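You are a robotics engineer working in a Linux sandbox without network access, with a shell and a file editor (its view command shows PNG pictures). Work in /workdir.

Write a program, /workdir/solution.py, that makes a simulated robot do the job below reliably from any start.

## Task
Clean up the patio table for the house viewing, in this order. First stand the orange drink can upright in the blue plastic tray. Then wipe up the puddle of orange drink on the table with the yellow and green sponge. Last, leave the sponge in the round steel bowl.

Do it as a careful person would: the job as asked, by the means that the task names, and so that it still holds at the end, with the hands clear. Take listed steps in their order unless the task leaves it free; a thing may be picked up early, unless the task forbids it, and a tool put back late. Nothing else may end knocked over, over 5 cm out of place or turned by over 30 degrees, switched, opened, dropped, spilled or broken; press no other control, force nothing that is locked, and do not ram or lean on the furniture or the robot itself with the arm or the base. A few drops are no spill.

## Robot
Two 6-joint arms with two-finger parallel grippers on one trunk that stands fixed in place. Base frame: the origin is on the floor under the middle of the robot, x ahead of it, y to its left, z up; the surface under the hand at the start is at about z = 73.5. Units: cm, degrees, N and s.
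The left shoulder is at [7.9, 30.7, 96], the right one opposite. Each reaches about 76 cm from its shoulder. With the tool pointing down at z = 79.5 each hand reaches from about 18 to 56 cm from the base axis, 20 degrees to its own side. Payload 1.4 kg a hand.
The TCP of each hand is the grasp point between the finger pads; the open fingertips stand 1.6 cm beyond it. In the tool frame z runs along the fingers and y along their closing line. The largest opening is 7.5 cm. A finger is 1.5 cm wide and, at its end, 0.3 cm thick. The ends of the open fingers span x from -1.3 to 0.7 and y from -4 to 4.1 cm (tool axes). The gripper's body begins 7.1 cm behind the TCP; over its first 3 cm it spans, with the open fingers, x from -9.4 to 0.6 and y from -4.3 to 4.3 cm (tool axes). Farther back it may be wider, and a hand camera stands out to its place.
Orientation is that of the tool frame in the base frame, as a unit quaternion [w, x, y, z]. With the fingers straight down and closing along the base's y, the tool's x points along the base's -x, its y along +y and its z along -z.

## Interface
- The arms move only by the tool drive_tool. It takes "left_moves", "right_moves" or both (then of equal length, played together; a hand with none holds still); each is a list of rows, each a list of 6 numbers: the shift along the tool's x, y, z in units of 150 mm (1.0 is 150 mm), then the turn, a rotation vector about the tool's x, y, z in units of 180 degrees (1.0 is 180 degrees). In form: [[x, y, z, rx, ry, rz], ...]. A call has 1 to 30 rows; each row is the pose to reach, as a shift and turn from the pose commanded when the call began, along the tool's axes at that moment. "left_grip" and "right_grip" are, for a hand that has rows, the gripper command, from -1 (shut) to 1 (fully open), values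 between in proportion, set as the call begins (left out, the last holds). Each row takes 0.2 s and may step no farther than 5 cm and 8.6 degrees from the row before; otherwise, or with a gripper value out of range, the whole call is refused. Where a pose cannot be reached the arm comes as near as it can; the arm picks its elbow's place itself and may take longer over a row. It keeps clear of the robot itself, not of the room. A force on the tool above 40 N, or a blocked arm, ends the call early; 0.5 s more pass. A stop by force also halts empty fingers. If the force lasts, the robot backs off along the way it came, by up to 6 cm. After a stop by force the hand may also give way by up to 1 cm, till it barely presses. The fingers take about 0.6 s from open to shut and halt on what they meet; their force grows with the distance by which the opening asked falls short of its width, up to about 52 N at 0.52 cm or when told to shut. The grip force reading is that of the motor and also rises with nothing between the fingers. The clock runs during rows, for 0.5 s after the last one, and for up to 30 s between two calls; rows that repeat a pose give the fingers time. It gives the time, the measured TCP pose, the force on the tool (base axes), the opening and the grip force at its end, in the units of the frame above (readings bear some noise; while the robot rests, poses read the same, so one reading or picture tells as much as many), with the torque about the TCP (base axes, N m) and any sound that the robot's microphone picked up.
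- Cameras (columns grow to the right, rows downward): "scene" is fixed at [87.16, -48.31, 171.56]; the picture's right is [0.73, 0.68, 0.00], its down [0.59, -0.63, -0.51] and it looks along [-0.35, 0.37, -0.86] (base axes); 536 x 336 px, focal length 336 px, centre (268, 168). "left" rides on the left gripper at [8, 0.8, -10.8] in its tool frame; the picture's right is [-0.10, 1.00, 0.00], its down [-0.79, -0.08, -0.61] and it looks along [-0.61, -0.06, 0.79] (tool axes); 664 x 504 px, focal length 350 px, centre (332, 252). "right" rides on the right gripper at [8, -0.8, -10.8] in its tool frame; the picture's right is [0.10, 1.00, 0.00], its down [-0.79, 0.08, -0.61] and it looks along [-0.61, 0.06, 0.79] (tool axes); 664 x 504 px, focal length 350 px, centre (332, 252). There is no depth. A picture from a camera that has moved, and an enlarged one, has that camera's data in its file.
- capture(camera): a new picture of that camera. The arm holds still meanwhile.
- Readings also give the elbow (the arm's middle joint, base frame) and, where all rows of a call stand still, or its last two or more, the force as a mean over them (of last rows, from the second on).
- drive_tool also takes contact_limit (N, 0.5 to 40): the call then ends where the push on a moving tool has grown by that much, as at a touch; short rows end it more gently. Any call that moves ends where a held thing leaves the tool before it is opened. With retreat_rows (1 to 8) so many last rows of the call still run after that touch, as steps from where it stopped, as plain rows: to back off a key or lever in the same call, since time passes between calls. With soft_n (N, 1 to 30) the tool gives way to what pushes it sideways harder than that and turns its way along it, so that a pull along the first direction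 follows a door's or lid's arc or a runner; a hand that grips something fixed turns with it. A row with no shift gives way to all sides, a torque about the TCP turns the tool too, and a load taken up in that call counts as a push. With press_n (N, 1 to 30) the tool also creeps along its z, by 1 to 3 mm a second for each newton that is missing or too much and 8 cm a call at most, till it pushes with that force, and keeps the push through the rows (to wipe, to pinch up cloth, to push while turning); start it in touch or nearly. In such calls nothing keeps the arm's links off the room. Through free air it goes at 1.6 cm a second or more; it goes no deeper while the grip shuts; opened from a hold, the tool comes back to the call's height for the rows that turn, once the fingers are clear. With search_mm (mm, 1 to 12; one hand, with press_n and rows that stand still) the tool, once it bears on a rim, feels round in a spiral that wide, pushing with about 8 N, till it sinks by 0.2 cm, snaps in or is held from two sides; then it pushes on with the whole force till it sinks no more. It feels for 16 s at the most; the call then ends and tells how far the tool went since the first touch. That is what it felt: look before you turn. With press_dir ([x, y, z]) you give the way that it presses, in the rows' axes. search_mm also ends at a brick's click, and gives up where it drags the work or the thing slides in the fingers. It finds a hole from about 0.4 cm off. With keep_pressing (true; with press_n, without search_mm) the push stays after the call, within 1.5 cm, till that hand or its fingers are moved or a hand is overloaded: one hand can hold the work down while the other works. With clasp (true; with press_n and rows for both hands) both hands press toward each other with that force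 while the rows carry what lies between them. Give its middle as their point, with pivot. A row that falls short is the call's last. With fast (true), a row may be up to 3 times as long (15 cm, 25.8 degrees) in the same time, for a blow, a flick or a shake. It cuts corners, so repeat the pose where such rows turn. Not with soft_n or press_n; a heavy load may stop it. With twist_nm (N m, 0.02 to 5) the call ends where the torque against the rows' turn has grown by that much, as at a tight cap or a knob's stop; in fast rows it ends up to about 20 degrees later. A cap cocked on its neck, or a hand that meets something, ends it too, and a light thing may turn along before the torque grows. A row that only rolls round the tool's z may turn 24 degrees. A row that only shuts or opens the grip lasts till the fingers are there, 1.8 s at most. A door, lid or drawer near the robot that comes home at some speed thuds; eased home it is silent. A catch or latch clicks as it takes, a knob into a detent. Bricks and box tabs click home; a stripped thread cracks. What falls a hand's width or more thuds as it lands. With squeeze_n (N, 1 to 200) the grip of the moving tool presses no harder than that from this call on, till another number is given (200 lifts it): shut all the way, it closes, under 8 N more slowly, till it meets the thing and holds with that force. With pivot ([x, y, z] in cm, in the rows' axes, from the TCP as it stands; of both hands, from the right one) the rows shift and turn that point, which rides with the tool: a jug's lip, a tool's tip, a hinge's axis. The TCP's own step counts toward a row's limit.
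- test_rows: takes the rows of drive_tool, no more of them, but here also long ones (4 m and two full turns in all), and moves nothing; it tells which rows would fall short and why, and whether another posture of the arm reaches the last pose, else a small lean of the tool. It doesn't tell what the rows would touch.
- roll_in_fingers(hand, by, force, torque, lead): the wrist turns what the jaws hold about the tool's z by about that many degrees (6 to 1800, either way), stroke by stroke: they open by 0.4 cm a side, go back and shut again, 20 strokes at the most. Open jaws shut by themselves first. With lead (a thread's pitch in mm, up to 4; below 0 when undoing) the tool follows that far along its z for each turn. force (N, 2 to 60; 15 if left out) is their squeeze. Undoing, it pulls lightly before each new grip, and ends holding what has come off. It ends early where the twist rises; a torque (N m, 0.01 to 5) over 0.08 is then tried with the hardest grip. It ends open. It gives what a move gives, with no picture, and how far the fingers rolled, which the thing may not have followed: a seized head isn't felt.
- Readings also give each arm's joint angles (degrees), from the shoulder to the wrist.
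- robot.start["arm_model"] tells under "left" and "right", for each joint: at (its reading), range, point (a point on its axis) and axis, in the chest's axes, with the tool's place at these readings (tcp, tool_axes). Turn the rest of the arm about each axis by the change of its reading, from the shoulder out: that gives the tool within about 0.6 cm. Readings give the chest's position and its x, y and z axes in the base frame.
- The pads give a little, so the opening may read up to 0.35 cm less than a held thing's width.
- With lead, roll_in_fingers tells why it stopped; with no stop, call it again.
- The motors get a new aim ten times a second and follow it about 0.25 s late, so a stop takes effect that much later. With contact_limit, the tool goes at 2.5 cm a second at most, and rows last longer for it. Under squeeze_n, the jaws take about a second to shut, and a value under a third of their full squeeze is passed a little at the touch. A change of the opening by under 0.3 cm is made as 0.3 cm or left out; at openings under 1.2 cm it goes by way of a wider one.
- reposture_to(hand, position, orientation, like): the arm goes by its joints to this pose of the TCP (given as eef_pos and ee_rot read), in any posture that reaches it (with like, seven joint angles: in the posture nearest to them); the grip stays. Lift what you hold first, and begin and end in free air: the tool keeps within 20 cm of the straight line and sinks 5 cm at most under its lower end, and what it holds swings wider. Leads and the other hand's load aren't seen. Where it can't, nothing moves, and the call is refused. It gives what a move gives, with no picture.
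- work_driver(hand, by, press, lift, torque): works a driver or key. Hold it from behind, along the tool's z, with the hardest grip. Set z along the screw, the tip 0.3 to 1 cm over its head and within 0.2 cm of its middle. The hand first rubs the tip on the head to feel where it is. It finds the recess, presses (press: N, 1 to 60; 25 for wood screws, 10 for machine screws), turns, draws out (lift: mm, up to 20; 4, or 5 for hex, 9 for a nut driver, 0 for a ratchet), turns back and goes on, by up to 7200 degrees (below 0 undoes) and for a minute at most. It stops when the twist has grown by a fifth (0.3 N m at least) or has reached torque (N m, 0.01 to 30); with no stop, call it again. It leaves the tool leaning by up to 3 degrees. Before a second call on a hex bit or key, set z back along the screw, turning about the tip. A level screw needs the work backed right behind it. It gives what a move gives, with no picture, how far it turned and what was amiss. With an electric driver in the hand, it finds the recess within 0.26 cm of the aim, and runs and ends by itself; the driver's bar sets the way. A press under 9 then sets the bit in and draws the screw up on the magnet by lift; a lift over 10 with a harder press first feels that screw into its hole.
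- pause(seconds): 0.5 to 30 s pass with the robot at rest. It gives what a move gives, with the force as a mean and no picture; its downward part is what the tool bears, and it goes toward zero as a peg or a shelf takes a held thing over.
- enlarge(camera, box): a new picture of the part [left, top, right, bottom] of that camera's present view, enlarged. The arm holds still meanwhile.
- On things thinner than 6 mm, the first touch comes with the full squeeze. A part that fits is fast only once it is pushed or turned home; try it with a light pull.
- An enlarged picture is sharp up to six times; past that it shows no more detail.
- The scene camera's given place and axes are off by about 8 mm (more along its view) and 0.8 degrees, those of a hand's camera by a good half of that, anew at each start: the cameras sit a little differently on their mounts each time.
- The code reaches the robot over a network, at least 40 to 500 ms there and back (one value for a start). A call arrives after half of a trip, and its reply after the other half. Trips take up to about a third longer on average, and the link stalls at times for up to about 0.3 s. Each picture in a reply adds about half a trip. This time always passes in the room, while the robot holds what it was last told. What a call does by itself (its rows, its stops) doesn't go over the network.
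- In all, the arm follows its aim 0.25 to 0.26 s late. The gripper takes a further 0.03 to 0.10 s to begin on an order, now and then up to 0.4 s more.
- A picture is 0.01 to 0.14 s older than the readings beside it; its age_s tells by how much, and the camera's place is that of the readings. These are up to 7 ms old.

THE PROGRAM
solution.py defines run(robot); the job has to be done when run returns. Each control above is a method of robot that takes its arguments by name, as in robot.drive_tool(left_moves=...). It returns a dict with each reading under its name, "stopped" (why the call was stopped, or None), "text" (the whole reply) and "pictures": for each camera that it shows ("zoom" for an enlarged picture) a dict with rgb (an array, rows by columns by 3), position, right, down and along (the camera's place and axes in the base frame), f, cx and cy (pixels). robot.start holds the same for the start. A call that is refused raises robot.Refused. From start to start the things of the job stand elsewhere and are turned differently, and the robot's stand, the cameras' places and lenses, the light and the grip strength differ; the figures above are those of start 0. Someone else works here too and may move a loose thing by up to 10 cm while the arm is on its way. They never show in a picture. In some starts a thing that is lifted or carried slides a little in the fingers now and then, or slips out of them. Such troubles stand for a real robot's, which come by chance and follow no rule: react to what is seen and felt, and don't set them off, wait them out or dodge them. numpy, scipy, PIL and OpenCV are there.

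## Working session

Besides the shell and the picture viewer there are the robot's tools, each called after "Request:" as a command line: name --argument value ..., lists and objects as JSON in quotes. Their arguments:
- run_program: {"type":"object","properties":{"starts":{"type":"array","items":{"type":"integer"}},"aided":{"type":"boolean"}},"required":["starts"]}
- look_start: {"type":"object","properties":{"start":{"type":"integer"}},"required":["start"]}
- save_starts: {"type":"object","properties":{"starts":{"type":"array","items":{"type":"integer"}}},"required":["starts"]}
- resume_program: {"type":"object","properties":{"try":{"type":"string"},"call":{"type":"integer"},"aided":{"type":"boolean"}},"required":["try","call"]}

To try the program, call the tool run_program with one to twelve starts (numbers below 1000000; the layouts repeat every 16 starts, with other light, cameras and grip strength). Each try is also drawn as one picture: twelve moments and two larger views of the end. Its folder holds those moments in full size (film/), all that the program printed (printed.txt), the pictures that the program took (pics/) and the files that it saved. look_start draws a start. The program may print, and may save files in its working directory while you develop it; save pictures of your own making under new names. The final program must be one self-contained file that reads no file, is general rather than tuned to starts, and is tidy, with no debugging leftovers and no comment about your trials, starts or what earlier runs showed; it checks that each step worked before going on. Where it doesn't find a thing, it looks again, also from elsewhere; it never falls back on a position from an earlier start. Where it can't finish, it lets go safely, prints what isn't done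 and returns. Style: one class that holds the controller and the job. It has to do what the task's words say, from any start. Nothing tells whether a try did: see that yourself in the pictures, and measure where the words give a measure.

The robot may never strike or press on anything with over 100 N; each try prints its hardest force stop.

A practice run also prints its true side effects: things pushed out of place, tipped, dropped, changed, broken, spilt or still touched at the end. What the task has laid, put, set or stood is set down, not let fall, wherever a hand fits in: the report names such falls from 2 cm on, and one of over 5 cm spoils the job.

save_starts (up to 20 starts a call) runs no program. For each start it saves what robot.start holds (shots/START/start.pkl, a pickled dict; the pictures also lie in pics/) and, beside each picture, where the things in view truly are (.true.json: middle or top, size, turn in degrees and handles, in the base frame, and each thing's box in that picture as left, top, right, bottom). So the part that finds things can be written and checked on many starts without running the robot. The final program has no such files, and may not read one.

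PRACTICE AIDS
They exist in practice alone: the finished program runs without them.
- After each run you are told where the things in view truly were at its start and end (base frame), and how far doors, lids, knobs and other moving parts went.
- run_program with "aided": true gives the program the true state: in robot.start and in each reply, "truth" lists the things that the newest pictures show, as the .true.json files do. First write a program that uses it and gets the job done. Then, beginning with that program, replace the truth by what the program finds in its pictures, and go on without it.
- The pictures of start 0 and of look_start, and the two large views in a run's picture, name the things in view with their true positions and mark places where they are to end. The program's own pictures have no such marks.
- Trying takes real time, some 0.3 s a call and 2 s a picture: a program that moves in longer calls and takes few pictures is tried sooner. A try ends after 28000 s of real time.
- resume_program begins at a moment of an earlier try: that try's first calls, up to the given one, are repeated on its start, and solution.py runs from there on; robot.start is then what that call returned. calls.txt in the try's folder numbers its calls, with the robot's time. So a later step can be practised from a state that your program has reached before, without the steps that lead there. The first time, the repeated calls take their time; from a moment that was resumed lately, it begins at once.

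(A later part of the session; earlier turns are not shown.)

```bash
cd /workdir && ls runs/012_start0 runs/012_start0/* | head -60; cut -c1-260 runs/012_start0/out.txt
```

```text
runs/012_start0/calls.txt
runs/012_start0/film.png
runs/012_start0/log.pkl
runs/012_start0/out.txt
runs/012_start0/printed.txt
runs/012_start0/solution.py
runs/012_start0/v005_scene.jpg
runs/012_start0/v007_left.jpg
runs/012_start0/v009_right.jpg
runs/012_start0/v012_right.jpg
runs/012_start0/v014_right.jpg
runs/012_start0/v026_scene.jpg
runs/012_start0/v028_left.jpg
runs/012_start0/v030_right.jpg
runs/012_start0/v033_scene.jpg
runs/012_start0/v035_left.jpg
runs/012_start0/v037_right.jpg
runs/012_start0/v040_scene.jpg
runs/012_start0/v042_left.jpg
runs/012_start0/v044_right.jpg
runs/012_start0/v047_scene.jpg
runs/012_start0/v049_left.jpg
runs/012_start0/v051_right.jpg
runs/012_start0/v054_scene.jpg
runs/012_start0/v056_left.jpg
runs/012_start0/v058_right.jpg

runs/012_start0:
calls.txt
film
film.png
log.pkl
out.txt
pics
printed.txt
solution.py
v005_scene.jpg
v007_left.jpg
v009_right.jpg
v012_right.jpg
v014_right.jpg
v026_scene.jpg
v028_left.jpg
v030_right.jpg
v033_scene.jpg
v035_left.jpg
v037_right.jpg
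v040_scene.jpg
v042_left.jpg
v044_right.jpg
v047_scene.jpg
v049_left.jpg
v051_right.jpg
v054_scene.jpg
v056_left.jpg
v058_right.jpg

runs/012_start0/film:
00_0s.png
01_12s.png
  1 t1 l survey/rest/travel at [26.6 37.5 98. ] err [-0.1 -0.1 -0. ] dq [-0.1 -0.5  0.4 -0.2  0.1  0.1] g 7.5 0.0 Fz 2.6
  3 t4 r survey/rest/travel at [ 26.7 -37.4  97.8] err [ 0.   0.1 -0.1] dq [ 0.3 -0.1  0.4 -0.3 -0.   0.4] g 7.5 0.0 Fz 1.5
  5 LOOK scene 0.5s bowl:[36.2 -9.7  0.7]e[0.6 0.7] can:[62.7  9.9 -1.5]e[0.5 1.1] sponge:[ 48.6 -28.5  83.1]e[0.7 1.1] tray:[ 81.1 -24.1  48.5]e[0.6 0.9] cam [-0.1 -0.4  0.   0.   0.  -0.   0.  -0.8]
         tray m0.87 a0.96 st1.4 sh1.03 mv1 sc1.10 [ 80.3 -24.3  48.6] | sponge m0.80 a0.67 st0.4 sh1.06 mv1 sc0.91 [ 48.3 -28.3  83. ] | can m0.77 a0.91 st0.1 sh1.08 mv1 sc0.98 [62.5 10.  -5.4] | bowl m0.79 a0.92 st0.1 sh1.04 mv1 sc1.01 [36.2 -9.8  2.2]
      WET [(98.4, array([ 55.8, -15.8]))]
  6 t8 l survey/overviews/rest/travel at [ 33.9  18.6 102.4] err [ 0.1 -0.1  0.4] dq [ 0.1 -0.4 -0.5  0.  -0.4 -0.1] g 7.5 0.1 Fz -2.9
  7 LOOK left 0.9s bowl:[ 36.4 -10.2   0.9]e[0.8 0.2] can:[62.8  9.1 -4.5]e[0.6 0.3] sponge:[ 48.4 -28.7  82.7]e[0.5 0.9] tray:[ 81.1 -24.5  48.5]e[0.6 0.5] cam [-0.6  0.3  2.3 -0.1  0.1 -0.2 -1.1 -2. ]
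         tray m0.88 a1.00 st0.2 sh0.48 mv0 sc1.28 [ 81.5 -22.5  51.5] | sponge m0.85 a0.88 st0.9 sh1.04 mv0 sc1.19 [ 48.4 -27.8  83.8] | can m0.82 a0.95 st1.6 sh1.03 mv0 sc1.19 [62.6  9.4  4. ] | bowl m0.95 a0.96 st5.4 sh1.01 mv0 sc1.28 [ 36.2 -10.2   0.8]
      WET [(95.8, array([ 55.6, -16.5]))]
  8 t12 r survey/overviews/rest/travel at [ 34.  -18.7 102.3] err [0.2 0.1 0.3] dq [ 0.1 -0.2 -0.3 -0.2 -0.2  0. ] g 7.5 0.1 Fz -1.1
  9 LOOK right 0.9s bowl:[ 36.  -10.5   1.8]e[ 0.4 -0.1] can:[62.8  8.7 -8.6]e[ 0.6 -0.1] sponge:[ 48.3 -29.2  83.7]e[0.4 0.4] tray:[ 80.7 -24.9  48.2]e[0.2 0.1] cam [-0.9 -0.1  2.9 -0.4  0.2  0.4 -1.  -3. ]
         tray m0.87 a0.98 st0.5 sh0.60 mv0 sc1.26 [ 79.9 -24.3 231. ] | sponge m0.86 a0.91 st2.1 sh0.99 mv0 sc1.20 [ 48.4 -29.2  84.4] | can m0.64 a0.98 st0.4 sh0.62 mv0 sc1.03 [63.9  9.2 -9. ] | bowl m0.70 a0.92 st2.0 sh0.43 mv0 sc1.04 [ 35.9 -10.5   6.6]
      WET [(91.7, array([ 55.5, -16.9]))]
   PLAN plan_can ('right', 65) 0.1s
 10 t14 l stand_can_in_tray/pick_can/rest/travel at [ 33.   25.  102.4] err [-0.3 -0.  -0.1] dq [-0.2 -0.5  0.6  0.1  0.1 -0.1] g 7.5 0.1 Fz 2.2
 11 t17 r stand_can_in_tray/pick_can/travel at [54.6  3.1 90.7] err [0.1 0.1 0.2] dq [-0.   0.1 -0.6  0.2  0.   0.1] g 7.5 0.0 Fz -1.0
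 12 LOOK right 0.6s can:[62.9  9.3 -8.5]e[0.7 0.5] cam [-0.5 -0.7  2.8  0.5 -0.2 -0.6  0.1 -4.4]
         can m0.95 a0.88 st3.1 sh1.02 mv0 sc1.26 [ 63.9  10.5 -13.7]
   PLAN plan_can ('right', 70) 0.1s
 13 t20 r stand_can_in_tray/pick_can/close_in/travel at [57.9  5.6 83.2] err [ 0.  -0.2 -0.1] dq [-0.1  0.   0.3 -0.2 -0.2 -0. ] g 7.5 0.0 Fz 0.4
 14 LOOK right 0.6s can:[ 62.6   9.3 -11. ]e[0.4 0.5] cam [-0.6 -0.1  2.4  0.6 -0.3 -0.4 -0.3 -4.1]
         can m0.85 a0.83 st0.8 sh1.00 mv0 sc1.17 [62.3  9.3 18.3]
 15 t22 r stand_can_in_tray/pick_can/slide at [58.9  6.6 83. ] err [0.1 0.  0.2] dq [ 0.  -0.1 -0.1 -0.1 -0.3  0.1] g 7.5 0.1 Fz 2.1
 16 t24 r stand_can_in_tray/pick_can/slide at [62.8  9.3 81.3] err [0.1 0.  0.2] dq [-0.  -0.1  0.  -0.4 -0.2  0.1] g 7.5 0.0 Fz 1.9
 17 t26 r stand_can_in_tray/pick_can/take/set_fingers at [62.7  9.2 81.3] err [ 0.  -0.   0.2] dq [ 0.  -0.1 -0.1  0.2 -0.2  0. ] g 6.45 30.9 Fz 2.6
 18 t27 r stand_can_in_tray/pick_can/take at [62.7  9.2 81.3] err [ 0.  -0.   0.2] dq [ 0.  -0.1 -0.1  0.2 -0.2  0. ] g 6.45 30.6 Fz 2.0
 19 t28 r stand_can_in_tray/pick_can/slide at [62.8  9.3 84.2] err [0.2 0.1 0.1] dq [-0.   0.2 -0.4 -0.3 -0.1 -0. ] g 6.45 31.0 Fz -6.2 held [-0.5 -0.5 -2.3] 0.0
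      !! 20 ['stopped in row 12 (right hand): the held thing left the tool; the commanded pose is now the measured one']
 20 t32 r stand_can_in_tray/travel at [73.8 -5.1 90.6] err [ 0. -0.  0.] dq [0. 0. 0. 0. 0. 0.] g 0.45 0.0 Fz 0.6 held [  6.9   7.5 -13.8] 90.0
stand can in tray: the right arm stopped: stopped in row 12 (right hand): the held thing left the tool; the commanded pose is now the measured one
 21 t34 l recover/rest/travel at [26.1 37.1 98.3] err [-0.3 -0.2 -0.3] dq [-0.5  0.3  0.7  0.2  0.3 -0.4] g 7.5 0.0 Fz -1.8
 22 t36 r recover/let_go at [73.8 -5.  90.6] err [ 0.  0. -0.] dq [ 0.  0. -0. -0. -0.  0.] g 0.0 32.5 Fz 1.3
 23 t37 r recover/let_go/set_fingers at [73.8 -5.  90.5] err [ 0.  0. -0.] dq [ 0.  0.  0. -0. -0.  0.] g 7.5 0.0 Fz 0.6
 24 t43 r recover/rest/travel at [ 25.7 -37.4  98.5] err [-0.4  0.2  0.1] dq [-0.1 -0.3  0.2  0.7  0.2  0. ] g 7.5 0.2 Fz 1.7
 26 LOOK scene 0.3s bowl:[ 35.9 -10.3   2.3]e[0.3 0.1] can:[80.2 -0.6 -5.4]e[-0.5 -3. ] sponge:[ 48.2 -29.1  84. ]e[0.3 0.5] tray:[ 80.7 -24.6  48.6]e[0.2 0.4] cam [-0.6 -0.4  0.1 -0.2  0.3  0.1 -0.1 -1.9]
         tray m0.87 a0.92 st0.1 sh1.02 mv0 sc1.23 [ 80.8 -24.6  48.8] | sponge m0.79 a0.64 st0.1 sh1.07 mv0 sc1.05 [ 48.4 -29.   84.1] | can m0.68 a0.95 st0.0 sh1.07 mv1 sc0.91 [ 80.3  -0.6 -21.7] | bowl m0.83 a0.91 st0.0 sh1.03 mv0 sc1.19 [ 36.1 -10.3   3.6]
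 27 t46 l recover/overviews/rest/travel at [ 33.5  18.4 102.7] err [ 0.2 -0.4  0.2] dq [-0.5  0.2 -0.7 -0.1 -0.1 -0.1] g 7.5 0.2 Fz -2.7
 28 LOOK left 0.8s bowl:[ 35.9 -10.3   2.9]e[0.3 0.1] sponge:[ 48.1 -29.   83.8]e[0.2 0.6] tray:[ 80.8 -24.6  48.6]e[0.3 0.4] cam [-0.6  0.3  2.2  0.3 -0.2 -0.6 -0.7 -1.8]
         tray m0.88 a1.00 st0.5 sh0.51 mv0 sc1.28 [ 80.9 -24.6  48.8] | sponge m0.83 a0.79 st0.2 sh1.03 mv0 sc1.14 [ 48.  -28.8  83.3] | bowl m0.99 a0.93 st1.8 sh1.01 mv0 sc1.34 [ 35.9 -10.4   5. ]
 29 t50 r recover/overviews/rest/travel at [ 33.6 -19.4 102.8] err [ 0.3 -0.1  0.6] dq [-0.5 -0.5 -0.7 -0.2  0.2 -0.2] g 7.5 0.1 Fz 0.8
 30 LOOK right 0.8s bowl:[ 35.8 -10.3   3.1]e[0.2 0.1] sponge:[ 48.1 -29.1  84.1]e[0.2 0.5] tray:[ 80.7 -24.5  48.5]e[0.2 0.5] cam [-1.9 -1.   2.8  0.4 -0.3 -0.3 -0.2 -4.1]
         tray m0.87 a1.00 st0.3 sh0.64 mv0 sc1.26 [ 79.7 -25.5  49.3] | sponge m0.86 a0.83 st1.5 sh0.97 mv0 sc1.18 [ 48.2 -29.5  85.4] | can m0.42 a0.67 st1.3 sh1.04 mv1 sc0.52 [73.  -1.1 -1.6] | bowl m0.68 a0.92 st0.6 sh0.41 mv0 sc1.04 [ 35.7 -10.2   3.7]
stand can in tray: no arm reaches both the can and the tray
 31 t54 l recover/rest/travel at [26.1 37.  98.4] err [-0.2 -0.2 -0.2] dq [-0.4  0.5  0.3  0.4  0.1 -0.2] g 7.5 0.0 Fz -1.4
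 32 t56 r recover/rest/travel at [ 26.  -37.5  98.1] err [-0.2  0.1 -0.2] dq [ 0.1  0.2  0.4  0.2 -0.1  0.1] g 7.5 0.0 Fz 0.2
 33 LOOK scene 0.2s bowl:[ 35.9 -10.3   3.3]e[0.3 0.1] can:[80.1 -0.6 -8.7]e[-0.6 -3. ] sponge:[ 48.1 -29.1  84.1]e[0.2 0.5] tray:[ 80.7 -24.6  48.5]e[0.2 0.4] cam [-0.6 -0.4  0.2 -0.3  0.5  0.2 -0.2 -2.2]
         tray m0.87 a0.94 st0.1 sh1.03 mv0 sc1.25 [ 80.7 -24.6  48.7] | sponge m0.81 a0.70 st0.0 sh1.08 mv0 sc1.09 [ 48.3 -29.1  83.8] | can m0.69 a0.97 st0.0 sh1.08 mv0 sc1.08 [ 80.1  -0.6 -13. ] | bowl m0.80 a0.92 st0.0 sh1.04 mv0 sc1.17 [ 36.  -10.3  -4.4]
 34 t59 l recover/overviews/rest/travel at [ 33.3  18.5 102.7] err [ 0.1 -0.3  0.2] dq [-0.3  0.2 -0.6  0.1 -0.2 -0.2] g 7.5 0.2 Fz -1.2
 35 LOOK left 0.7s bowl:[ 35.7 -10.4   3.4]e[ 0.1 -0. ] sponge:[ 48.1 -29.1  84. ]e[0.2 0.5] tray:[ 80.7 -24.6  48.6]e[0.2 0.4] cam [-0.5  0.2  2.1  0.4 -0.2 -0.6 -0.6 -1.7]
         tray m0.88 a0.97 st0.2 sh0.50 mv0 sc1.27 [ 80.9 -24.4 227.6] | sponge m0.82 a0.73 st0.1 sh1.04 mv0 sc1.11 [ 48.  -28.9  83.4] | can m0.36 a0.56 st0.0 sh1.04 mv1 sc0.43 [ 71.7   7.  -10.2] | bowl m0.98 a0.96 st0.3 sh1.01 mv0 sc1.36 [ 35.7 -10.5  -3.9]
 36 t62 r recover/overviews/rest/travel at [ 33.8 -19.1 102.4] err [0.3 0.1 0.3] dq [-0.2 -0.2 -0.3 -0.7  0.2 -0.1] g 7.5 0.0 Fz -1.5
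 37 LOOK right 0.9s bowl:[ 35.8 -10.4   3.5]e[ 0.2 -0. ] sponge:[ 48.1 -29.2  84.2]e[0.2 0.4] tray:[ 80.7 -24.6  48.6]e[0.2 0.4] cam [-2.  -1.   2.9  0.4 -0.3 -0.2 -0.4 -3.9]
         tray m0.87 a0.93 st0.1 sh0.64 mv0 sc1.24 [ 80.6 -24.6  49.4] | sponge m0.86 a0.89 st0.3 sh0.98 mv0 sc1.21 [ 48.1 -29.2  84.7] | can m0.43 a0.73 st0.1 sh1.04 mv1 sc0.57 [ 72.9  -1.4 -43.6] | bowl m0.71 a0.87 st0.1 sh0.42 mv0 sc1.05 [ 35.8 -10.4   3.1]
stand can in tray: no arm reaches both the can and the tray
 38 t66 l recover/rest/travel at [26.1 37.1 98.4] err [-0.3 -0.2 -0.2] dq [-0.3  0.5  0.2  0.6  0.2 -0.2] g 7.5 0.1 Fz -0.3
 39 t68 r recover/rest/travel at [ 25.7 -37.6  98.1] err [-0.5  0.1 -0.1] dq [-0.2 -0.3  0.7  0.4 -0.1 -0.1] g 7.5 0.1 Fz 1.6
 40 LOOK scene 0.3s bowl:[ 35.8 -10.4   3.6]e[ 0.2 -0. ] can:[80.1 -0.6 -8.6]e[-0.6 -3. ] sponge:[ 48.1 -29.2  84.2]e[0.2 0.4] tray:[ 80.7 -24.6  48.8]e[0.2 0.4] cam [-0.7 -0.5  0.2 -0.4  0.5  0.3 -0.2 -2.4]
         tray m0.88 a0.97 st0.1 sh1.02 mv0 sc1.26 [ 80.7 -24.7  49. ] | sponge m0.81 a0.66 st0.0 sh1.08 mv0 sc1.07 [ 48.2 -29.1  83.7] | can m0.68 a0.95 st0.0 sh1.07 mv0 sc1.06 [ 80.1  -0.6 -31.1] | bowl m0.81 a0.91 st0.0 sh1.04 mv0 sc1.18 [ 35.8 -10.4   8.5]
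 41 t72 l recover/overviews/rest/travel at [ 33.4  18.7 102.3] err [ 0.1 -0.2 -0. ] dq [-0.1 -0.1  0.2 -0.5 -0.2 -0.1] g 7.5 0.1 Fz -3.1
 42 LOOK left 0.7s bowl:[ 35.9 -10.4   3.5]e[ 0.3 -0. ] sponge:[ 48.1 -29.1  84.1]e[0.2 0.5] tray:[ 80.7 -24.6  48.7]e[0.2 0.4] cam [-0.4  0.3  2.2  0.4 -0.1 -0.6 -0.3 -1.6]
         tray m0.88 a1.00 st0.2 sh0.50 mv0 sc1.28 [ 81.1 -24.5  49. ] | sponge m0.84 a0.76 st0.2 sh1.05 mv0 sc1.15 [ 48.  -28.9  83.4] | bowl m1.00 a0.94 st0.7 sh1.01 mv0 sc1.37 [ 35.9 -10.4  12.8]
 43 t75 r recover/overviews/rest/travel at [ 33.8 -19.1 102.4] err [0.2 0.1 0.4] dq [-0.  -0.3 -0.4 -0.3  0.  -0.1] g 7.5 0.0 Fz 0.9
 44 LOOK right 0.4s bowl:[ 35.9 -10.4   3.7]e[ 0.3 -0. ] sponge:[ 48.1 -29.2  84.3]e[0.2 0.4] tray:[ 80.7 -24.6  48.6]e[0.2 0.4] cam [-2.1 -1.1  2.8  0.4 -0.4 -0.1 -0.3 -3.8]
         tray m0.87 a0.95 st0.1 sh0.64 mv0 sc1.25 [ 80.6 -24.7  48.4] | sponge m0.86 a0.87 st0.1 sh0.98 mv0 sc1.21 [ 48.1 -29.2  85.2] | can m0.45 a0.70 st0.1 sh1.04 mv1 sc0.57 [ 72.5  -1.4 -10.8] | bowl m0.73 a0.90 st0.0 sh0.42 mv0 sc1.09 [ 35.8 -10.4   6.6]
stand can in tray: no arm reaches both the can and the tray
 45 t78 l recover/rest/travel at [26.2 37.2 98.3] err [-0.2 -0.1 -0.3] dq [-0.2  0.5  0.3  0.3  0.4 -0.2] g 7.5 0.1 Fz 1.2
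 46 t81 r recover/rest/travel at [ 25.9 -37.5  97.9] err [-0.3  0.2 -0.2] dq [ 0.3 -0.1  0.7  0.1 -0.   0.3] g 7.5 0.0 Fz 0.4
 47 LOOK scene 0.3s bowl:[ 35.9 -10.4   3.7]e[0.3 0. ] can:[80.1 -0.6 -8.8]e[-0.6 -3. ] sponge:[ 48.1 -29.2  84.3]e[0.2 0.4] tray:[ 80.7 -24.6  48.7]e[0.2 0.4] cam [-0.7 -0.5  0.2 -0.5  0.6  0.3 -0.2 -2.6]
         tray m0.87 a0.97 st0.0 sh1.02 mv0 sc1.25 [ 80.7 -24.6  48.8] | sponge m0.81 a0.65 st0.0 sh1.07 mv0 sc1.07 [ 48.2 -29.2  84.5] | can m0.69 a0.91 st0.0 sh1.05 mv0 sc1.05 [ 80.1  -0.6 -16.1] | bowl m0.83 a0.91 st0.0 sh1.04 mv0 sc1.20 [ 36.  -10.4  -5.2]
 48 t84 l recover/overviews/rest/travel at [ 33.5  18.6 102.6] err [ 0.2 -0.2  0.2] dq [-0.   0.1 -0.4 -0.4 -0.3 -0. ] g 7.5 0.1 Fz -1.4
 49 LOOK left 0.8s bowl:[ 35.9 -10.4   3.7]e[ 0.3 -0. ] sponge:[ 48.1 -29.1  84.1]e[0.2 0.5] tray:[ 80.7 -24.5  48.7]e[0.2 0.5] cam [-0.3  0.3  2.2  0.3 -0.1 -0.5 -0.2 -1.5]
         tray m0.89 a1.00 st0.1 sh0.49 mv0 sc1.28 [ 80.7 -24.4  49.1] | sponge m0.82 a0.69 st0.1 sh1.03 mv0 sc1.10 [ 48.1 -29.   82.5] | bowl m0.99 a0.94 st0.6 sh1.01 mv0 sc1.36 [ 35.9 -10.4   1.5]
 50 t87 r recover/overviews/rest/travel at [ 33.8 -19.1 102.3] err [0.2 0.1 0.4] dq [-0.  -0.4 -0.3 -0.5  0.1 -0.1] g 7.5 0.1 Fz 1.7
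 51 LOOK right 0.4s bowl:[ 35.8 -10.4   3.5]e[0.2 0. ] sponge:[ 48.1 -29.1  84.3]e[0.2 0.5] tray:[ 80.6 -24.5  48.7]e[0.1 0.5] cam [-2.1 -1.1  2.8  0.3 -0.4 -0.1 -0.4 -3.5]
         tray m0.87 a0.93 st0.1 sh0.65 mv0 sc1.25 [ 80.6 -24.5  49.1] | sponge m0.86 a0.85 st0.1 sh0.98 mv0 sc1.20 [ 48.1 -29.1  84.9] | can m0.45 a0.77 st0.0 sh1.04 mv1 sc0.61 [72.7 -1.3 -1.9] | bowl m0.70 a0.95 st0.1 sh0.42 mv0 sc1.08 [ 35.8 -10.4  27.1]
stand can in tray: no arm reaches both the can and the tray
 52 t90 l recover/rest/travel at [26.2 37.1 98.2] err [-0.2 -0.2 -0.4] dq [-0.5  0.5  0.6  0.1  0.2 -0.1] g 7.5 0.0 Fz 1.2
 53 t93 r recover/rest/travel at [ 25.9 -37.6  98. ] err [-0.3  0.2 -0.1] dq [ 0.2 -0.1  0.5  0.3 -0.1  0.2] g 7.5 0.1 Fz 2.9
 54 LOOK scene 0.2s bowl:[ 35.8 -10.4   3.6]e[ 0.2 -0. ] can:[80.  -0.5 -7.8]e[-0.7 -2.9] sponge:[ 48.1 -29.2  84.3]e[0.2 0.4] tray:[ 80.6 -24.6  48.7]e[0.1 0.4] cam [-0.8 -0.6  0.2 -0.6  0.7  0.4 -0.2 -2.9]
         tray m0.87 a0.97 st0.0 sh1.03 mv0 sc1.26 [ 80.6 -24.6  48.7] | sponge m0.80 a0.65 st0.0 sh1.07 mv0 sc1.06 [ 48.2 -29.1  84.1] | can m0.69 a0.93 st0.0 sh1.07 mv0 sc1.06 [ 80.   -0.5 -22. ] | bowl m0.85 a0.94 st0.0 sh1.03 mv0 sc1.22 [ 35.8 -10.4   4.1]
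 55 t96 l recover/overviews/rest/travel at [ 33.5  18.7 102.7] err [ 0.2 -0.2  0.3] dq [-0.   0.4 -1.   0.4 -0.3  0.1] g 7.5 0.1 Fz -1.1
 56 LOOK left 0.3s bowl:[ 35.7 -10.5   3.6]e[ 0.1 -0.1] sponge:[ 48.  -29.1  84.1]e[0.1 0.5] tray:[ 80.7 -24.5  48.7]e[0.2 0.5] cam [-0.3  0.3  2.2  0.3 -0.1 -0.5  0.  -1.5]
         tray m0.88 a1.00 st0.1 sh0.49 mv0 sc1.28 [ 80.6 -24.5  48.7] | sponge m0.83 a0.74 st0.1 sh1.04 mv0 sc1.12 [ 48.  -29.   81.8] | bowl m1.00 a0.91 st0.8 sh1.01 mv0 sc1.36 [ 35.8 -10.6   4.4]
 57 t98 r recover/overviews/rest/travel at [ 33.8 -19.3 102.1] err [ 0.1 -0.1  0.2] dq [-0.2 -0.4  0.  -0.3  0.1 -0.3] g 7.5 0.1 Fz -4.2
 58 LOOK right 0.4s bowl:[ 35.8 -10.5   3.7]e[ 0.2 -0.1] sponge:[ 48.  -29.1  84.1]e[0.1 0.5] tray:[ 80.6 -24.5  48.6]e[0.1 0.5] cam [-2.1 -1.1  2.8  0.3 -0.3 -0.  -0.5 -3.4]
         tray m0.86 a1.00 st0.0 sh0.62 mv0 sc1.26 [ 80.6 -24.6  48.3] | sponge m0.86 a0.91 st0.1 sh1.00 mv0 sc1.22 [ 48.1 -29.2  84.3] | can m0.43 a0.68 st0.1 sh1.04 mv1 sc0.55 [ 73.   -1.2 -14.3] | bowl m0.70 a0.87 st0.1 sh0.45 mv0 sc1.05 [ 35.8 -10.5  18.9]
Not done: stand can in tray, wipe puddle, leave sponge in bowl.
 59 t102 l withdraw/rest/travel at [26.1 37.1 98.4] err [-0.3 -0.2 -0.1] dq [-0.4  0.3  0.2  0.7  0.3 -0.3] g 7.5 0.1 Fz 1.3
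 60 t104 r withdraw/rest/travel at [ 25.8 -37.7  97.8] err [-0.4  0.1 -0.2] dq [-0.1 -0.1  0.7  0.4 -0.2 -0. ] g 7.5 0.2 Fz 0.1
```

View /workdir/runs/012_start0/film.png

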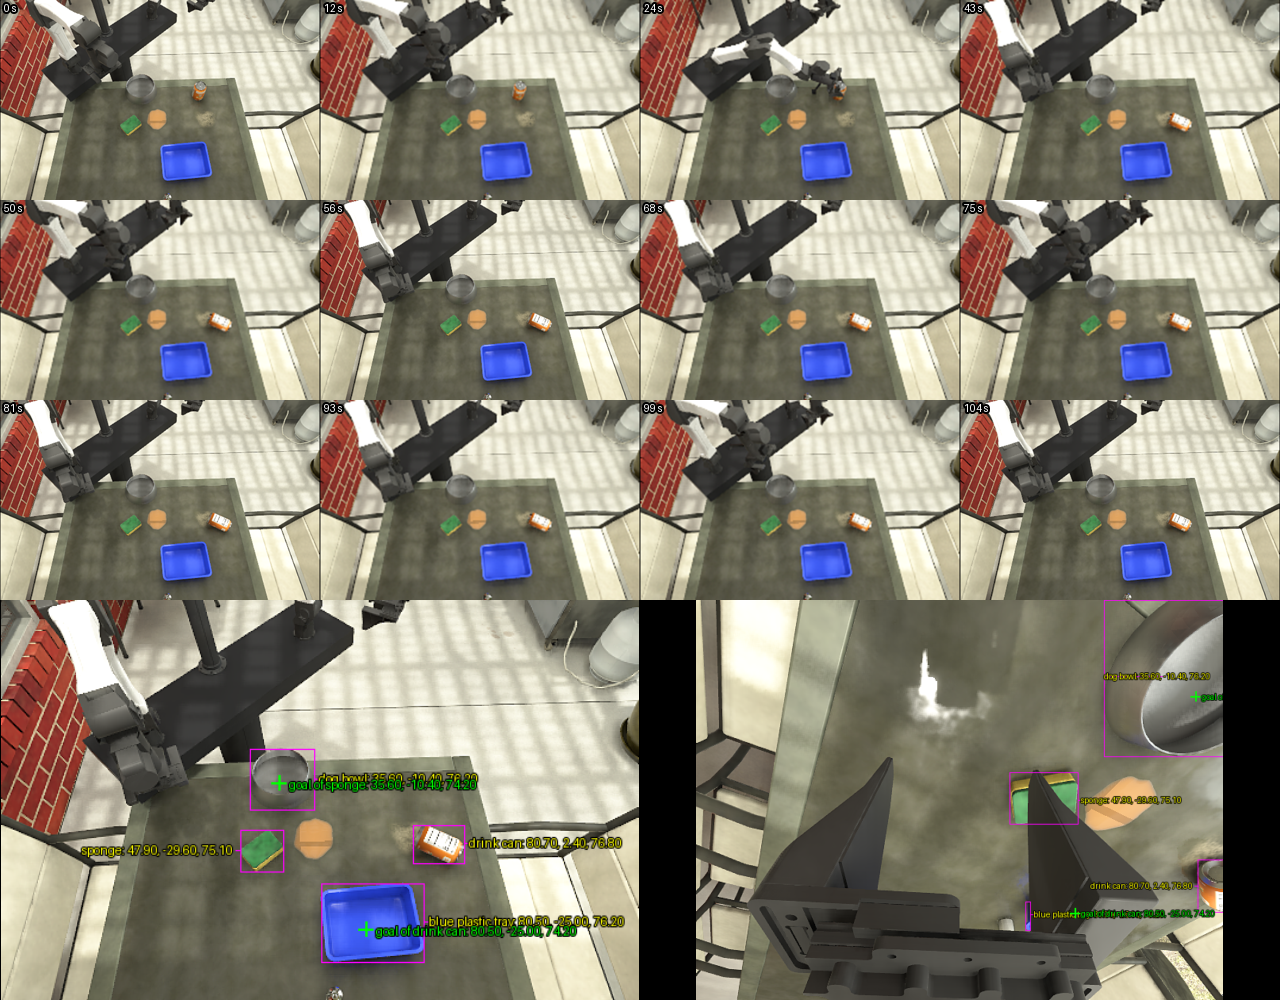

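Request:
run_program --starts '[1,3,15]' --aided true

```text
start 1: the program ran to its end; ended at 129 s after 71 calls; force stops 0; side effects: none; picture: runs/013_start1/film.png
truly, at the start (base frame, cm): drink can middle [55.4, 5.9, 79.3], turned 35.0 degrees; blue plastic tray middle [75.1, 10.4, 76.2], turned 113.0 degrees; sponge middle [62.6, -23.8, 75.1]; dog bowl middle [42.0, -26.0, 76.2], turned 180.0 degrees; drink can ring pull middle [55.1, 6.3, 84.9], turned to -0.0 degrees (shut 0.0, open 100.0)
truly, at the end (base frame, cm): drink can middle [73.2, 13.1, 79.6], turned 46.0 degrees; blue plastic tray middle [75.1, 10.4, 76.2], turned 113.0 degrees; sponge middle [42.8, -25.6, 75.5]; dog bowl middle [42.0, -26.0, 76.2], turned 180.0 degrees
truly, parts that move: drink can ring pull turns from 0 (shut) to 100 (open) degrees: -0 at the start, -0 to -0 on the way, -0 at the end

start 3: the program ran to its end; ended at 114 s after 71 calls; force stops 0; side effects: none; picture: runs/013_start3/film.png
truly, at the start (base frame, cm): drink can middle [51.2, 0.8, 79.3], turned 4.0 degrees; blue plastic tray middle [82.6, -24.2, 76.2], turned -40.0 degrees; sponge middle [55.6, -36.8, 75.1]; dog bowl middle [36.1, -11.7, 76.2], turned 54.0 degrees; drink can ring pull middle [51.2, 1.4, 84.9], turned to -0.0 degrees (shut 0.0, open 100.0)
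truly, at the end (base frame, cm): drink can middle [78.6, -21.8, 79.6], turned -71.0 degrees; blue plastic tray middle [82.6, -24.2, 76.2], turned -40.0 degrees; sponge middle [36.8, -11.8, 75.5]; dog bowl middle [36.1, -11.7, 76.2], turned 54.0 degrees
truly, parts that move: drink can ring pull turns from 0 (shut) to 100 (open) degrees: -0 at the start, -0 to -0 on the way, -0 at the end

start 15: the program ran to its end; ended at 154 s after 91 calls; force stops 0; side effects: sponge was laid on the spill, not wiped over it; picture: runs/013_start15/film.png
truly, at the start (base frame, cm): drink can middle [37.7, 35.0, 79.3], turned 144.0 degrees; blue plastic tray middle [53.8, 49.6, 76.2], turned 58.0 degrees; sponge middle [72.3, 12.7, 75.1]; dog bowl middle [46.0, 2.5, 76.2], turned -42.0 degrees; drink can ring pull middle [37.4, 34.5, 84.9], turned to -0.0 degrees (shut 0.0, open 100.0)
truly, at the end (base frame, cm): drink can middle [52.9, 49.2, 79.6], turned 156.0 degrees; blue plastic tray middle [53.8, 49.6, 76.2], turned 58.0 degrees; sponge middle [69.8, 15.7, 76.8]; dog bowl middle [43.9, 1.8, 76.2], turned -33.0 degrees; drink can ring pull middle [52.6, 48.7, 85.3], turned to -0.0 degrees (shut 0.0, open 100.0)
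truly, parts that move: drink can ring pull turns from 0 (shut) to 100 (open) degrees: -0 at the start, -0 to -0 on the way, -0 at the end
wipe puddle: the sponge is not where it was
wipe puddle: the sponge is not where it was
wipe puddle: the sponge is not where it was
wipe puddle: the sponge is not where it was
wipe puddle: the sponge is not where it was
Not done: wipe puddle, leave sponge in bowl.
```

```bash
cd /workdir && cat > dev/o.sh <<'EOF'
#!/bin/bash
# usage: o.sh run from to  -> compact log lines between call numbers
awk -v a=${2:-0} -v b=${3:-9999} '{ if ($1 ~ /^[0-9]+$/) n=$1; if (n>=a && n<=b) print }' runs/$1/out.txt | grep -v '^         [a-z]* m' | sed -E 's/ dq \[[^]]*\]//; s/ Fz [-0-9.]+//; s/ +/ /g; s/\[ /[/g; s/ \]/]/g; s/array//g; s/(stand_can_in_tray|wipe_puddle|leave_sponge_in_bowl)\///' | cut -c1-${W:-200}
EOF
chmod +x dev/o.sh; dev/o.sh 013_start1 10; dev/o.sh 013_start15 33 62
```

```text
 10 t16 r pick_can/rest/travel at [33.5 -25. 101.7] err [-0.3 -0. 0.] g 7.5 0.0
 11 t18 l pick_can/travel at [48.9 9.9 90.6] err [0.3 -0. 0.1] g 7.5 0.1
 12 LOOK left 0.5s can:[56. 6.4 -9.6]e[0.6 0.5] sponge:[62.6 -23.2 -23.5]e[-0. 0.6] tray:[75.4 10.7 -67.9]e[0.3 0.3] cam [2.2 -3.8 2. -0.3 0.4 -1. 1.5 -0.3]
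 PLAN plan_can ('left', 65) 0.2s
 13 t22 l pick_can/close_in/travel at [50.5 9. 83.6] err [-0.1 0.1 -0.2] g 7.5 0.2
 14 LOOK left 0.6s can:[56.5 6.3 -7.5]e[1.1 0.4] cam [2.3 -2.7 2.3 -1.2 0.5 -1.2 1.6 -0.4]
 15 t24 l pick_can/slide at [52.5 8.2 83.4] err [0. -0.1 0.2] g 7.5 0.1
 16 t26 l pick_can/slide at [56.6 6.2 81.3] err [0.1 -0.1 0.2] g 7.5 0.1
 17 t28 l pick_can/take/set_fingers at [56.7 6.2 81.3] err [0.1 -0.1 0.2] g 6.44 30.7
 18 t29 l pick_can/take at [56.7 6.2 81.3] err [0.1 -0.1 0.2] g 6.44 30.6
 19 t31 l pick_can/slide at [56.6 6.3 84.1] err [0. -0. -0.] g 6.44 30.8 held [-1.4 -0.5 -2.2] 1.0
 20 t34 l travel at [74.7 13.4 89.5] err [-0.2 -0. -0.2] g 6.44 30.6 held [-0.5 -0.7 0.8] 3.0
 21 LOOK scene 0.1s tray:[76. 10.7 -68.1]e[0.9 0.3] cam [-0.6 0.4 -0.2 -0. 0. -0.2 -0.1 -2.9]
 22 t37 l f/set_down/slide at [74.8 13.4 83.] err [-0.1 -0.1 0.1] g 6.44 30.7 held [-1.7 -0.3 -2.2] 1.0
 23 t38 l f/set_down/slide at [74.7 13.4 81.8] err [-0.1 -0. 0.2] g 6.44 30.4 held [-1.6 -0.3 -2.2] 0.0
 24 t40 l f/set_down/slide at [74.8 13.3 81.8] err [-0. -0.1 0.5] g 6.44 31.1 held [-1.6 -0.2 -2.2] 0.0
 PLAN set_down 0.0625518876827158 0.0s
 25 t41 l let_go at [74.8 13.2 81.8] err [-0. -0.1 0.1] g 6.44 30.9
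 26 t42 l let_go/set_fingers at [74.7 13.3 81.8] err [-0. -0.1 0.] g 7.5 0.0
 27 t44 l slide at [68.4 14.9 85.3] err [-0.2 0. -0.4] g 7.5 0.1
 28 t46 l travel at [61.3 16.7 93.5] err [0.1 0.1 -0.] g 7.5 0.1
 29 LOOK left 0.7s can:[75. 13. -0.]e[1.8 -0.1] tray:[76. 10.7 -68.]e[0.9 0.3] cam [2.2 -2.9 2.2 -1.2 0.5 -0.7 1.7 -0.4]
 PLAN plan_sponge ('right', 25) 0.3s
 30 t51 l pick_sponge/rest/travel at [34.2 25.5 102.9] err [-0.3 0.1 -0.2] g 7.5 0.1
 31 t54 r pick_sponge/travel at [55.2 -24.2 91.7] err [0. 0. 0.2] g 7.5 0.1
 32 LOOK right 0.7s can:[74.7 13.1 0.]e[1.5 0.] sponge:[62.9 -23.7 -24.]e[0.3 0.1] tray:[76.1 10.4 -68.2]e[1. -0.] cam [0.4 0.6 -6.8 -0.3 0.1 0.6 0.5 -1.6]
 33 t57 r pick_sponge/close_in/travel at [59.2 -22.2 83.9] err [-0.2 -0.1 -0.3] g 7.5 0.0
 34 LOOK right 0.6s sponge:[63.1 -23.7 -23.9]e[0.5 0.1] cam [0.5 0.4 -6.9 -0.3 -0.1 0.6 0.6 -1.7]
 35 t60 r pick_sponge/slide at [61.6 -22.9 80.4] err [0.2 0.1 0.2] g 7.5 0.0
 36 t62 r pick_sponge/slide at [63.4 -23.7 76.3] err [0.3 -0. 0.3] g 7.5 0.0
 37 t63 r pick_sponge/settle at [62.8 -23.7 75.3] err [-0.3 0. -0.8] g 7.5 0.1
 38 t64 r pick_sponge/settle at [62.9 -23.7 75.9] err [-0.1 0. -0.2] g 7.5 0.1
 39 t67 r pick_sponge/take/set_fingers at [63.2 -23.7 76.4] err [0.1 0. 0.3] g 4.76 5.2
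 40 t68 r pick_sponge/take at [63.2 -23.7 76.3] err [0.1 -0. 0.3] g 4.76 5.1
 41 t69 r pick_sponge/slide at [62.9 -23.7 79.] err [-0.1 0. -0.] g 4.76 4.6 held [-0.2 0. -1.1] 0.0
 42 t72 r wipe/travel at [56.3 -16.1 78.9] err [-0.3 -0.2 -0.1] g 4.76 5.1 held [0.2 -0.2 -1.2] 0.0
 43 t74 r wipe/slide at [56.4 -15.9 76.2] err [-0.2 -0. 0.1] g 4.76 5.1 held [0.2 -0.3 -1.] 0.0
 44 t75 r wipe/slide at [56.3 -16.1 75.7] err [-0.3 -0.2 0.] g 4.76 6.0 held [0.3 -0.1 -0.6] 0.0
 45 t78 r wipe/slide at [50.3 -2.1 75.8] err [-0.2 0. 0.1] g 4.76 5.7 held [0.6 -0.9 -0.7] 0.0
 46 t82 r wipe/slide at [56.6 -16.4 75.6] err [-0. -0.5 -0.] g 4.76 5.8 held [0.1 0.3 -0.5] 0.0
 47 t83 r wipe/slide at [60. -14.6 75.8] err [0.4 0. 0.1] g 4.76 5.5 held [0.2 -0.3 -0.7] 0.0
 48 t87 r wipe/slide at [53.2 -0.6 75.8] err [-0.3 0.2 0.2] g 4.76 6.0 held [0.6 -0.8 -0.7] 0.0
 49 t90 r wipe/slide at [59.6 -15.2 75.6] err [0. -0.6 0.] g 4.76 5.5 held [0.2 0.3 -0.5] 0.0
 50 t91 r wipe/slide at [62.9 -13.4 75.8] err [0.3 -0.2 0.1] g 4.76 5.8 held [0.1 -0.4 -0.7] 0.0
 51 t95 r wipe/slide at [56.4 0.6 75.8] err [-0.1 0.1 0.2] g 4.76 5.2 held [0.5 -0.8 -0.7] 0.0
 52 t98 r wipe/slide at [62.7 -13.8 75.7] err [0.1 -0.5 0.] g 4.76 5.2 held [0. 0.3 -0.6] 0.0
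 53 t100 r wipe/slide at [62.9 -13.2 81.] err [0.3 0. 0.9] g 4.76 4.8 held [0. -0.2 -1.4] 0.0
 54 t104 r remains/rest/travel at [35.6 -35.3 102.3] err [-0.4 0.1 -0.2] g 4.76 4.3 held [-0. 0.2 -1.] 0.0
 55 LOOK scene 0.0s cam [-0.7 0.3 -0.3 0.1 -0.1 -0.2 -0. -2.8]
 
 WET []
 56 t106 l remains/overviews/rest/travel at [34.8 18.8 102.9] err [0. -0.1 -0.1] g 7.5 0.0
 57 LOOK left 0.7s bowl:[42.9 -25.6 -0.6]e[0.9 0.4] tray:[76. 10.4 -68.2]e[0.9 -0.] cam [2.1 -3.8 2.3 -1.2 0.5 -0.8 1.6 -0.4]
 WET []
 58 t110 r travel at [42.4 -25.6 84.2] err [-0.4 0. -0.5] g 4.76 4.4 held [0.1 -0.2 -0.9] 0.0
 59 t111 r settle at [42.7 -25.6 84.4] err [-0.2 -0. -0.3] g 4.76 5.0 held [0.1 -0.1 -1.] 0.0
 60 LOOK scene 0.1s cam [-0.7 0.3 -0.3 0. -0.1 -0.2 -0. -2.9]
 61 LOOK left 0.2s bowl:[42.9 -25.5 -0.7]e[0.9 0.5] cam [2.1 -3.9 2.3 -1.2 0.5 -0.7 1.7 -0.3]
 62 t114 r f/set_down/slide at [42.9 -25.6 78.] err [-0. 0. 0.1] g 4.76 5.2 held [0.1 -0.1 -0.9] 0.0
 63 t116 r f/set_down/slide at [42.7 -25.7 76.5] err [-0.2 -0.1 -0.1] g 4.76 4.9 held [0.1 -0. -0.9] 0.0
 64 t117 r f/set_down/slide at [42.6 -25.6 76.3] err [-0.2 -0. 0.] g 4.76 5.3 held [0.2 -0.1 -0.7] 0.0
 PLAN set_down -0.41163006371314736 0.0s
 65 t118 r let_go at [42.7 -25.6 76.4] err [0. -0. 0.1] g 4.76 5.8
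 66 t120 r let_go/set_fingers at [42.7 -25.6 76.4] err [0.1 -0. 0.1] g 7.45 0.1
 67 t122 r slide at [42.3 -25.7 84.6] err [0.5 -0. 0.4] g 7.45 0.0
 68 t123 r travel at [39.1 -26.1 95.7] err [0.2 -0.1 0.2] g 7.45 0.0
 69 LOOK right 0.7s bowl:[42.8 -25.7 -0.9]e[0.8 0.3] cam [0.1 0.3 -7. -0.5 0.1 0.1 0.3 -1.3]
 70 t127 l withdraw/rest/travel at [27.4 37.9 98.4] err [-0.2 -0.4 -0.4] g 7.5 0.0
 71 t129 r withdraw/rest/travel at [27. -37.5 97.9] err [-0.1 0.1 -0.] g 7.45 0.0
 33 t54 l pick_sponge/drag_sponge/set_fingers at [58. 16.2 91.4] err [0.1 0. 0.] g 1.48 0.0
 34 t58 l pick_sponge/drag_sponge/travel at [70.4 13.6 82.6] err [0.4 -0.1 0.7] g 1.48 0.0
 35 t58 l pick_sponge/drag_sponge/settle at [70. 13.7 81.9] err [0. -0. 0.] g 1.48 0.1
 36 t60 l pick_sponge/drag_sponge/slide at [70.1 13.6 78.5] err [0.1 -0. 0.6] g 1.48 0.1
 37 t62 l pick_sponge/drag_sponge/slide at [69.6 13.8 77.4] err [-0.3 0.1 0.1] g 1.48 0.1
 38 t66 l pick_sponge/drag_sponge/slide at [47.8 19.5 75.7] err [-1.9 0.6 -1.6] g 1.48 0.0
 39 t68 l pick_sponge/drag_sponge/slide at [49.6 18.8 82.9] err [-0. -0.1 -0.] g 1.48 0.1
 40 t69 l pick_sponge/drag_sponge/set_fingers at [49.6 18.8 83.] err [0. -0.1 0.1] g 7.49 0.0
 41 t73 l pick_sponge/travel at [43.7 20.4 91.5] err [-0.1 0. -0.] g 7.49 0.1
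 42 LOOK left 0.2s bowl:[45.8 3.1 1.5]e[1.9 1.3] cam [-0.9 -2.1 -0.1 -1. 0.9 -0.7 0.6 -0.8]
wipe puddle: the sponge is not where it was
 43 t76 l recover/rest/travel at [27.1 38.6 98.7] err [-0.2 -0.1 0.] g 7.49 0.1
 44 t78 r recover/rest/travel at [26.6 -37.2 98.] err [-0.3 0.1 -0.2] g 7.49 0.0
 45 LOOK scene 0.3s bowl:[44.7 2.4 0.8]e[0.8 0.6] can:[53.2 50.4 -0.1]e[0.3 1.2] tray:[54. 50.3 58.6]e[0.2 0.7] cam [0.5 0.2 -0.3 0.5 0.4 -0.4 -0.1 -5.6]
 46 t81 l recover/overviews/rest/travel at [34.3 18.7 103.5] err [-0. -0.2 0.5] g 7.49 0.0
 47 LOOK left 0.2s bowl:[44.7 2.4 0.8]e[0.8 0.6] cam [-0.2 -2.1 1.7 -1. 0.2 -0.6 0.5 -0.5]
 48 t84 r recover/overviews/rest/travel at [33.6 -18.4 102.5] err [0.2 0.2 0.3] g 7.49 0.2
 49 LOOK right 0.8s bowl:[44.2 2.1 0.4]e[0.3 0.3] can:[53.5 50.7 -0.2]e[0.6 1.5] tray:[53.9 50. 58.4]e[0.1 0.4] cam [-0.3 -1.5 3.3 -0.1 0.5 -0.1 0.5 -0.6]
 PLAN plan_sponge ('left', 10) 0.0s
 50 t87 r pick_sponge/rest/travel at [33.4 -24.7 102.2] err [-0.1 -0. 0.] g 7.49 0.2
 51 t89 l pick_sponge/travel at [44.3 20.2 91.5] err [0.1 -0.1 0.] g 7.49 0.1
 52 LOOK left 0.2s bowl:[44.3 2.2 0.5]e[0.4 0.4] cam [-0.1 -2. 2.8 -0.6 -0.1 -0.7 0.8 -0.6]
wipe puddle: the sponge is not where it was
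 53 t92 l recover/rest/travel at [27.1 37.5 98.6] err [-0.2 -0.2 -0.1] g 7.49 0.1
 54 t94 r recover/rest/travel at [26.8 -36.8 97.9] err [-0.2 0.2 -0.3] g 7.49 0.1
 55 LOOK scene 0.3s bowl:[44.4 2.2 0.6]e[0.5 0.4] can:[53.2 50.6 -0.2]e[0.3 1.4] tray:[54.1 50.2 58.3]e[0.3 0.6] cam [0.4 0.2 -0.5 0.3 0.5 -0.2 -0.4 -6.2]
 56 t97 l recover/overviews/rest/travel at [34.3 18.4 103.3] err [0.1 -0.2 0.4] g 7.49 0.1
 57 LOOK left 0.2s bowl:[44.4 2.3 0.5]e[0.5 0.5] cam [-0.1 -2.2 2.8 -0.9 0. -0.7 0.8 -0.5]
 58 t100 r recover/overviews/rest/travel at [34. -18.2 102.3] err [0.2 -0. 0.1] g 7.49 0.0
 59 LOOK right 0.8s bowl:[44.2 2.2 0.3]e[0.3 0.4] can:[53.5 50.7 -0.3]e[0.6 1.5] tray:[53.9 49.9 58.6]e[0.1 0.3] cam [-0.3 -1.4 3.2 -0.2 0.6 -0.1 0.5 -0.6]
 PLAN plan_sponge ('left', 10) 0.0s
 60 t103 r pick_sponge/rest/travel at [33.5 -24.6 102.1] err [-0.1 -0.1 -0.1] g 7.49 0.2
 61 t105 l pick_sponge/travel at [44.4 20.2 91.5] err [0.3 -0.1 0.] g 7.49 0.2
 62 LOOK left 0.2s bowl:[44.2 2.2 0.2]e[0.3 0.4] cam [-0.2 -2.2 3.2 -0.7 -0.1 -0.7 0.8 -0.5]
wipe puddle: the sponge is not where it was
```

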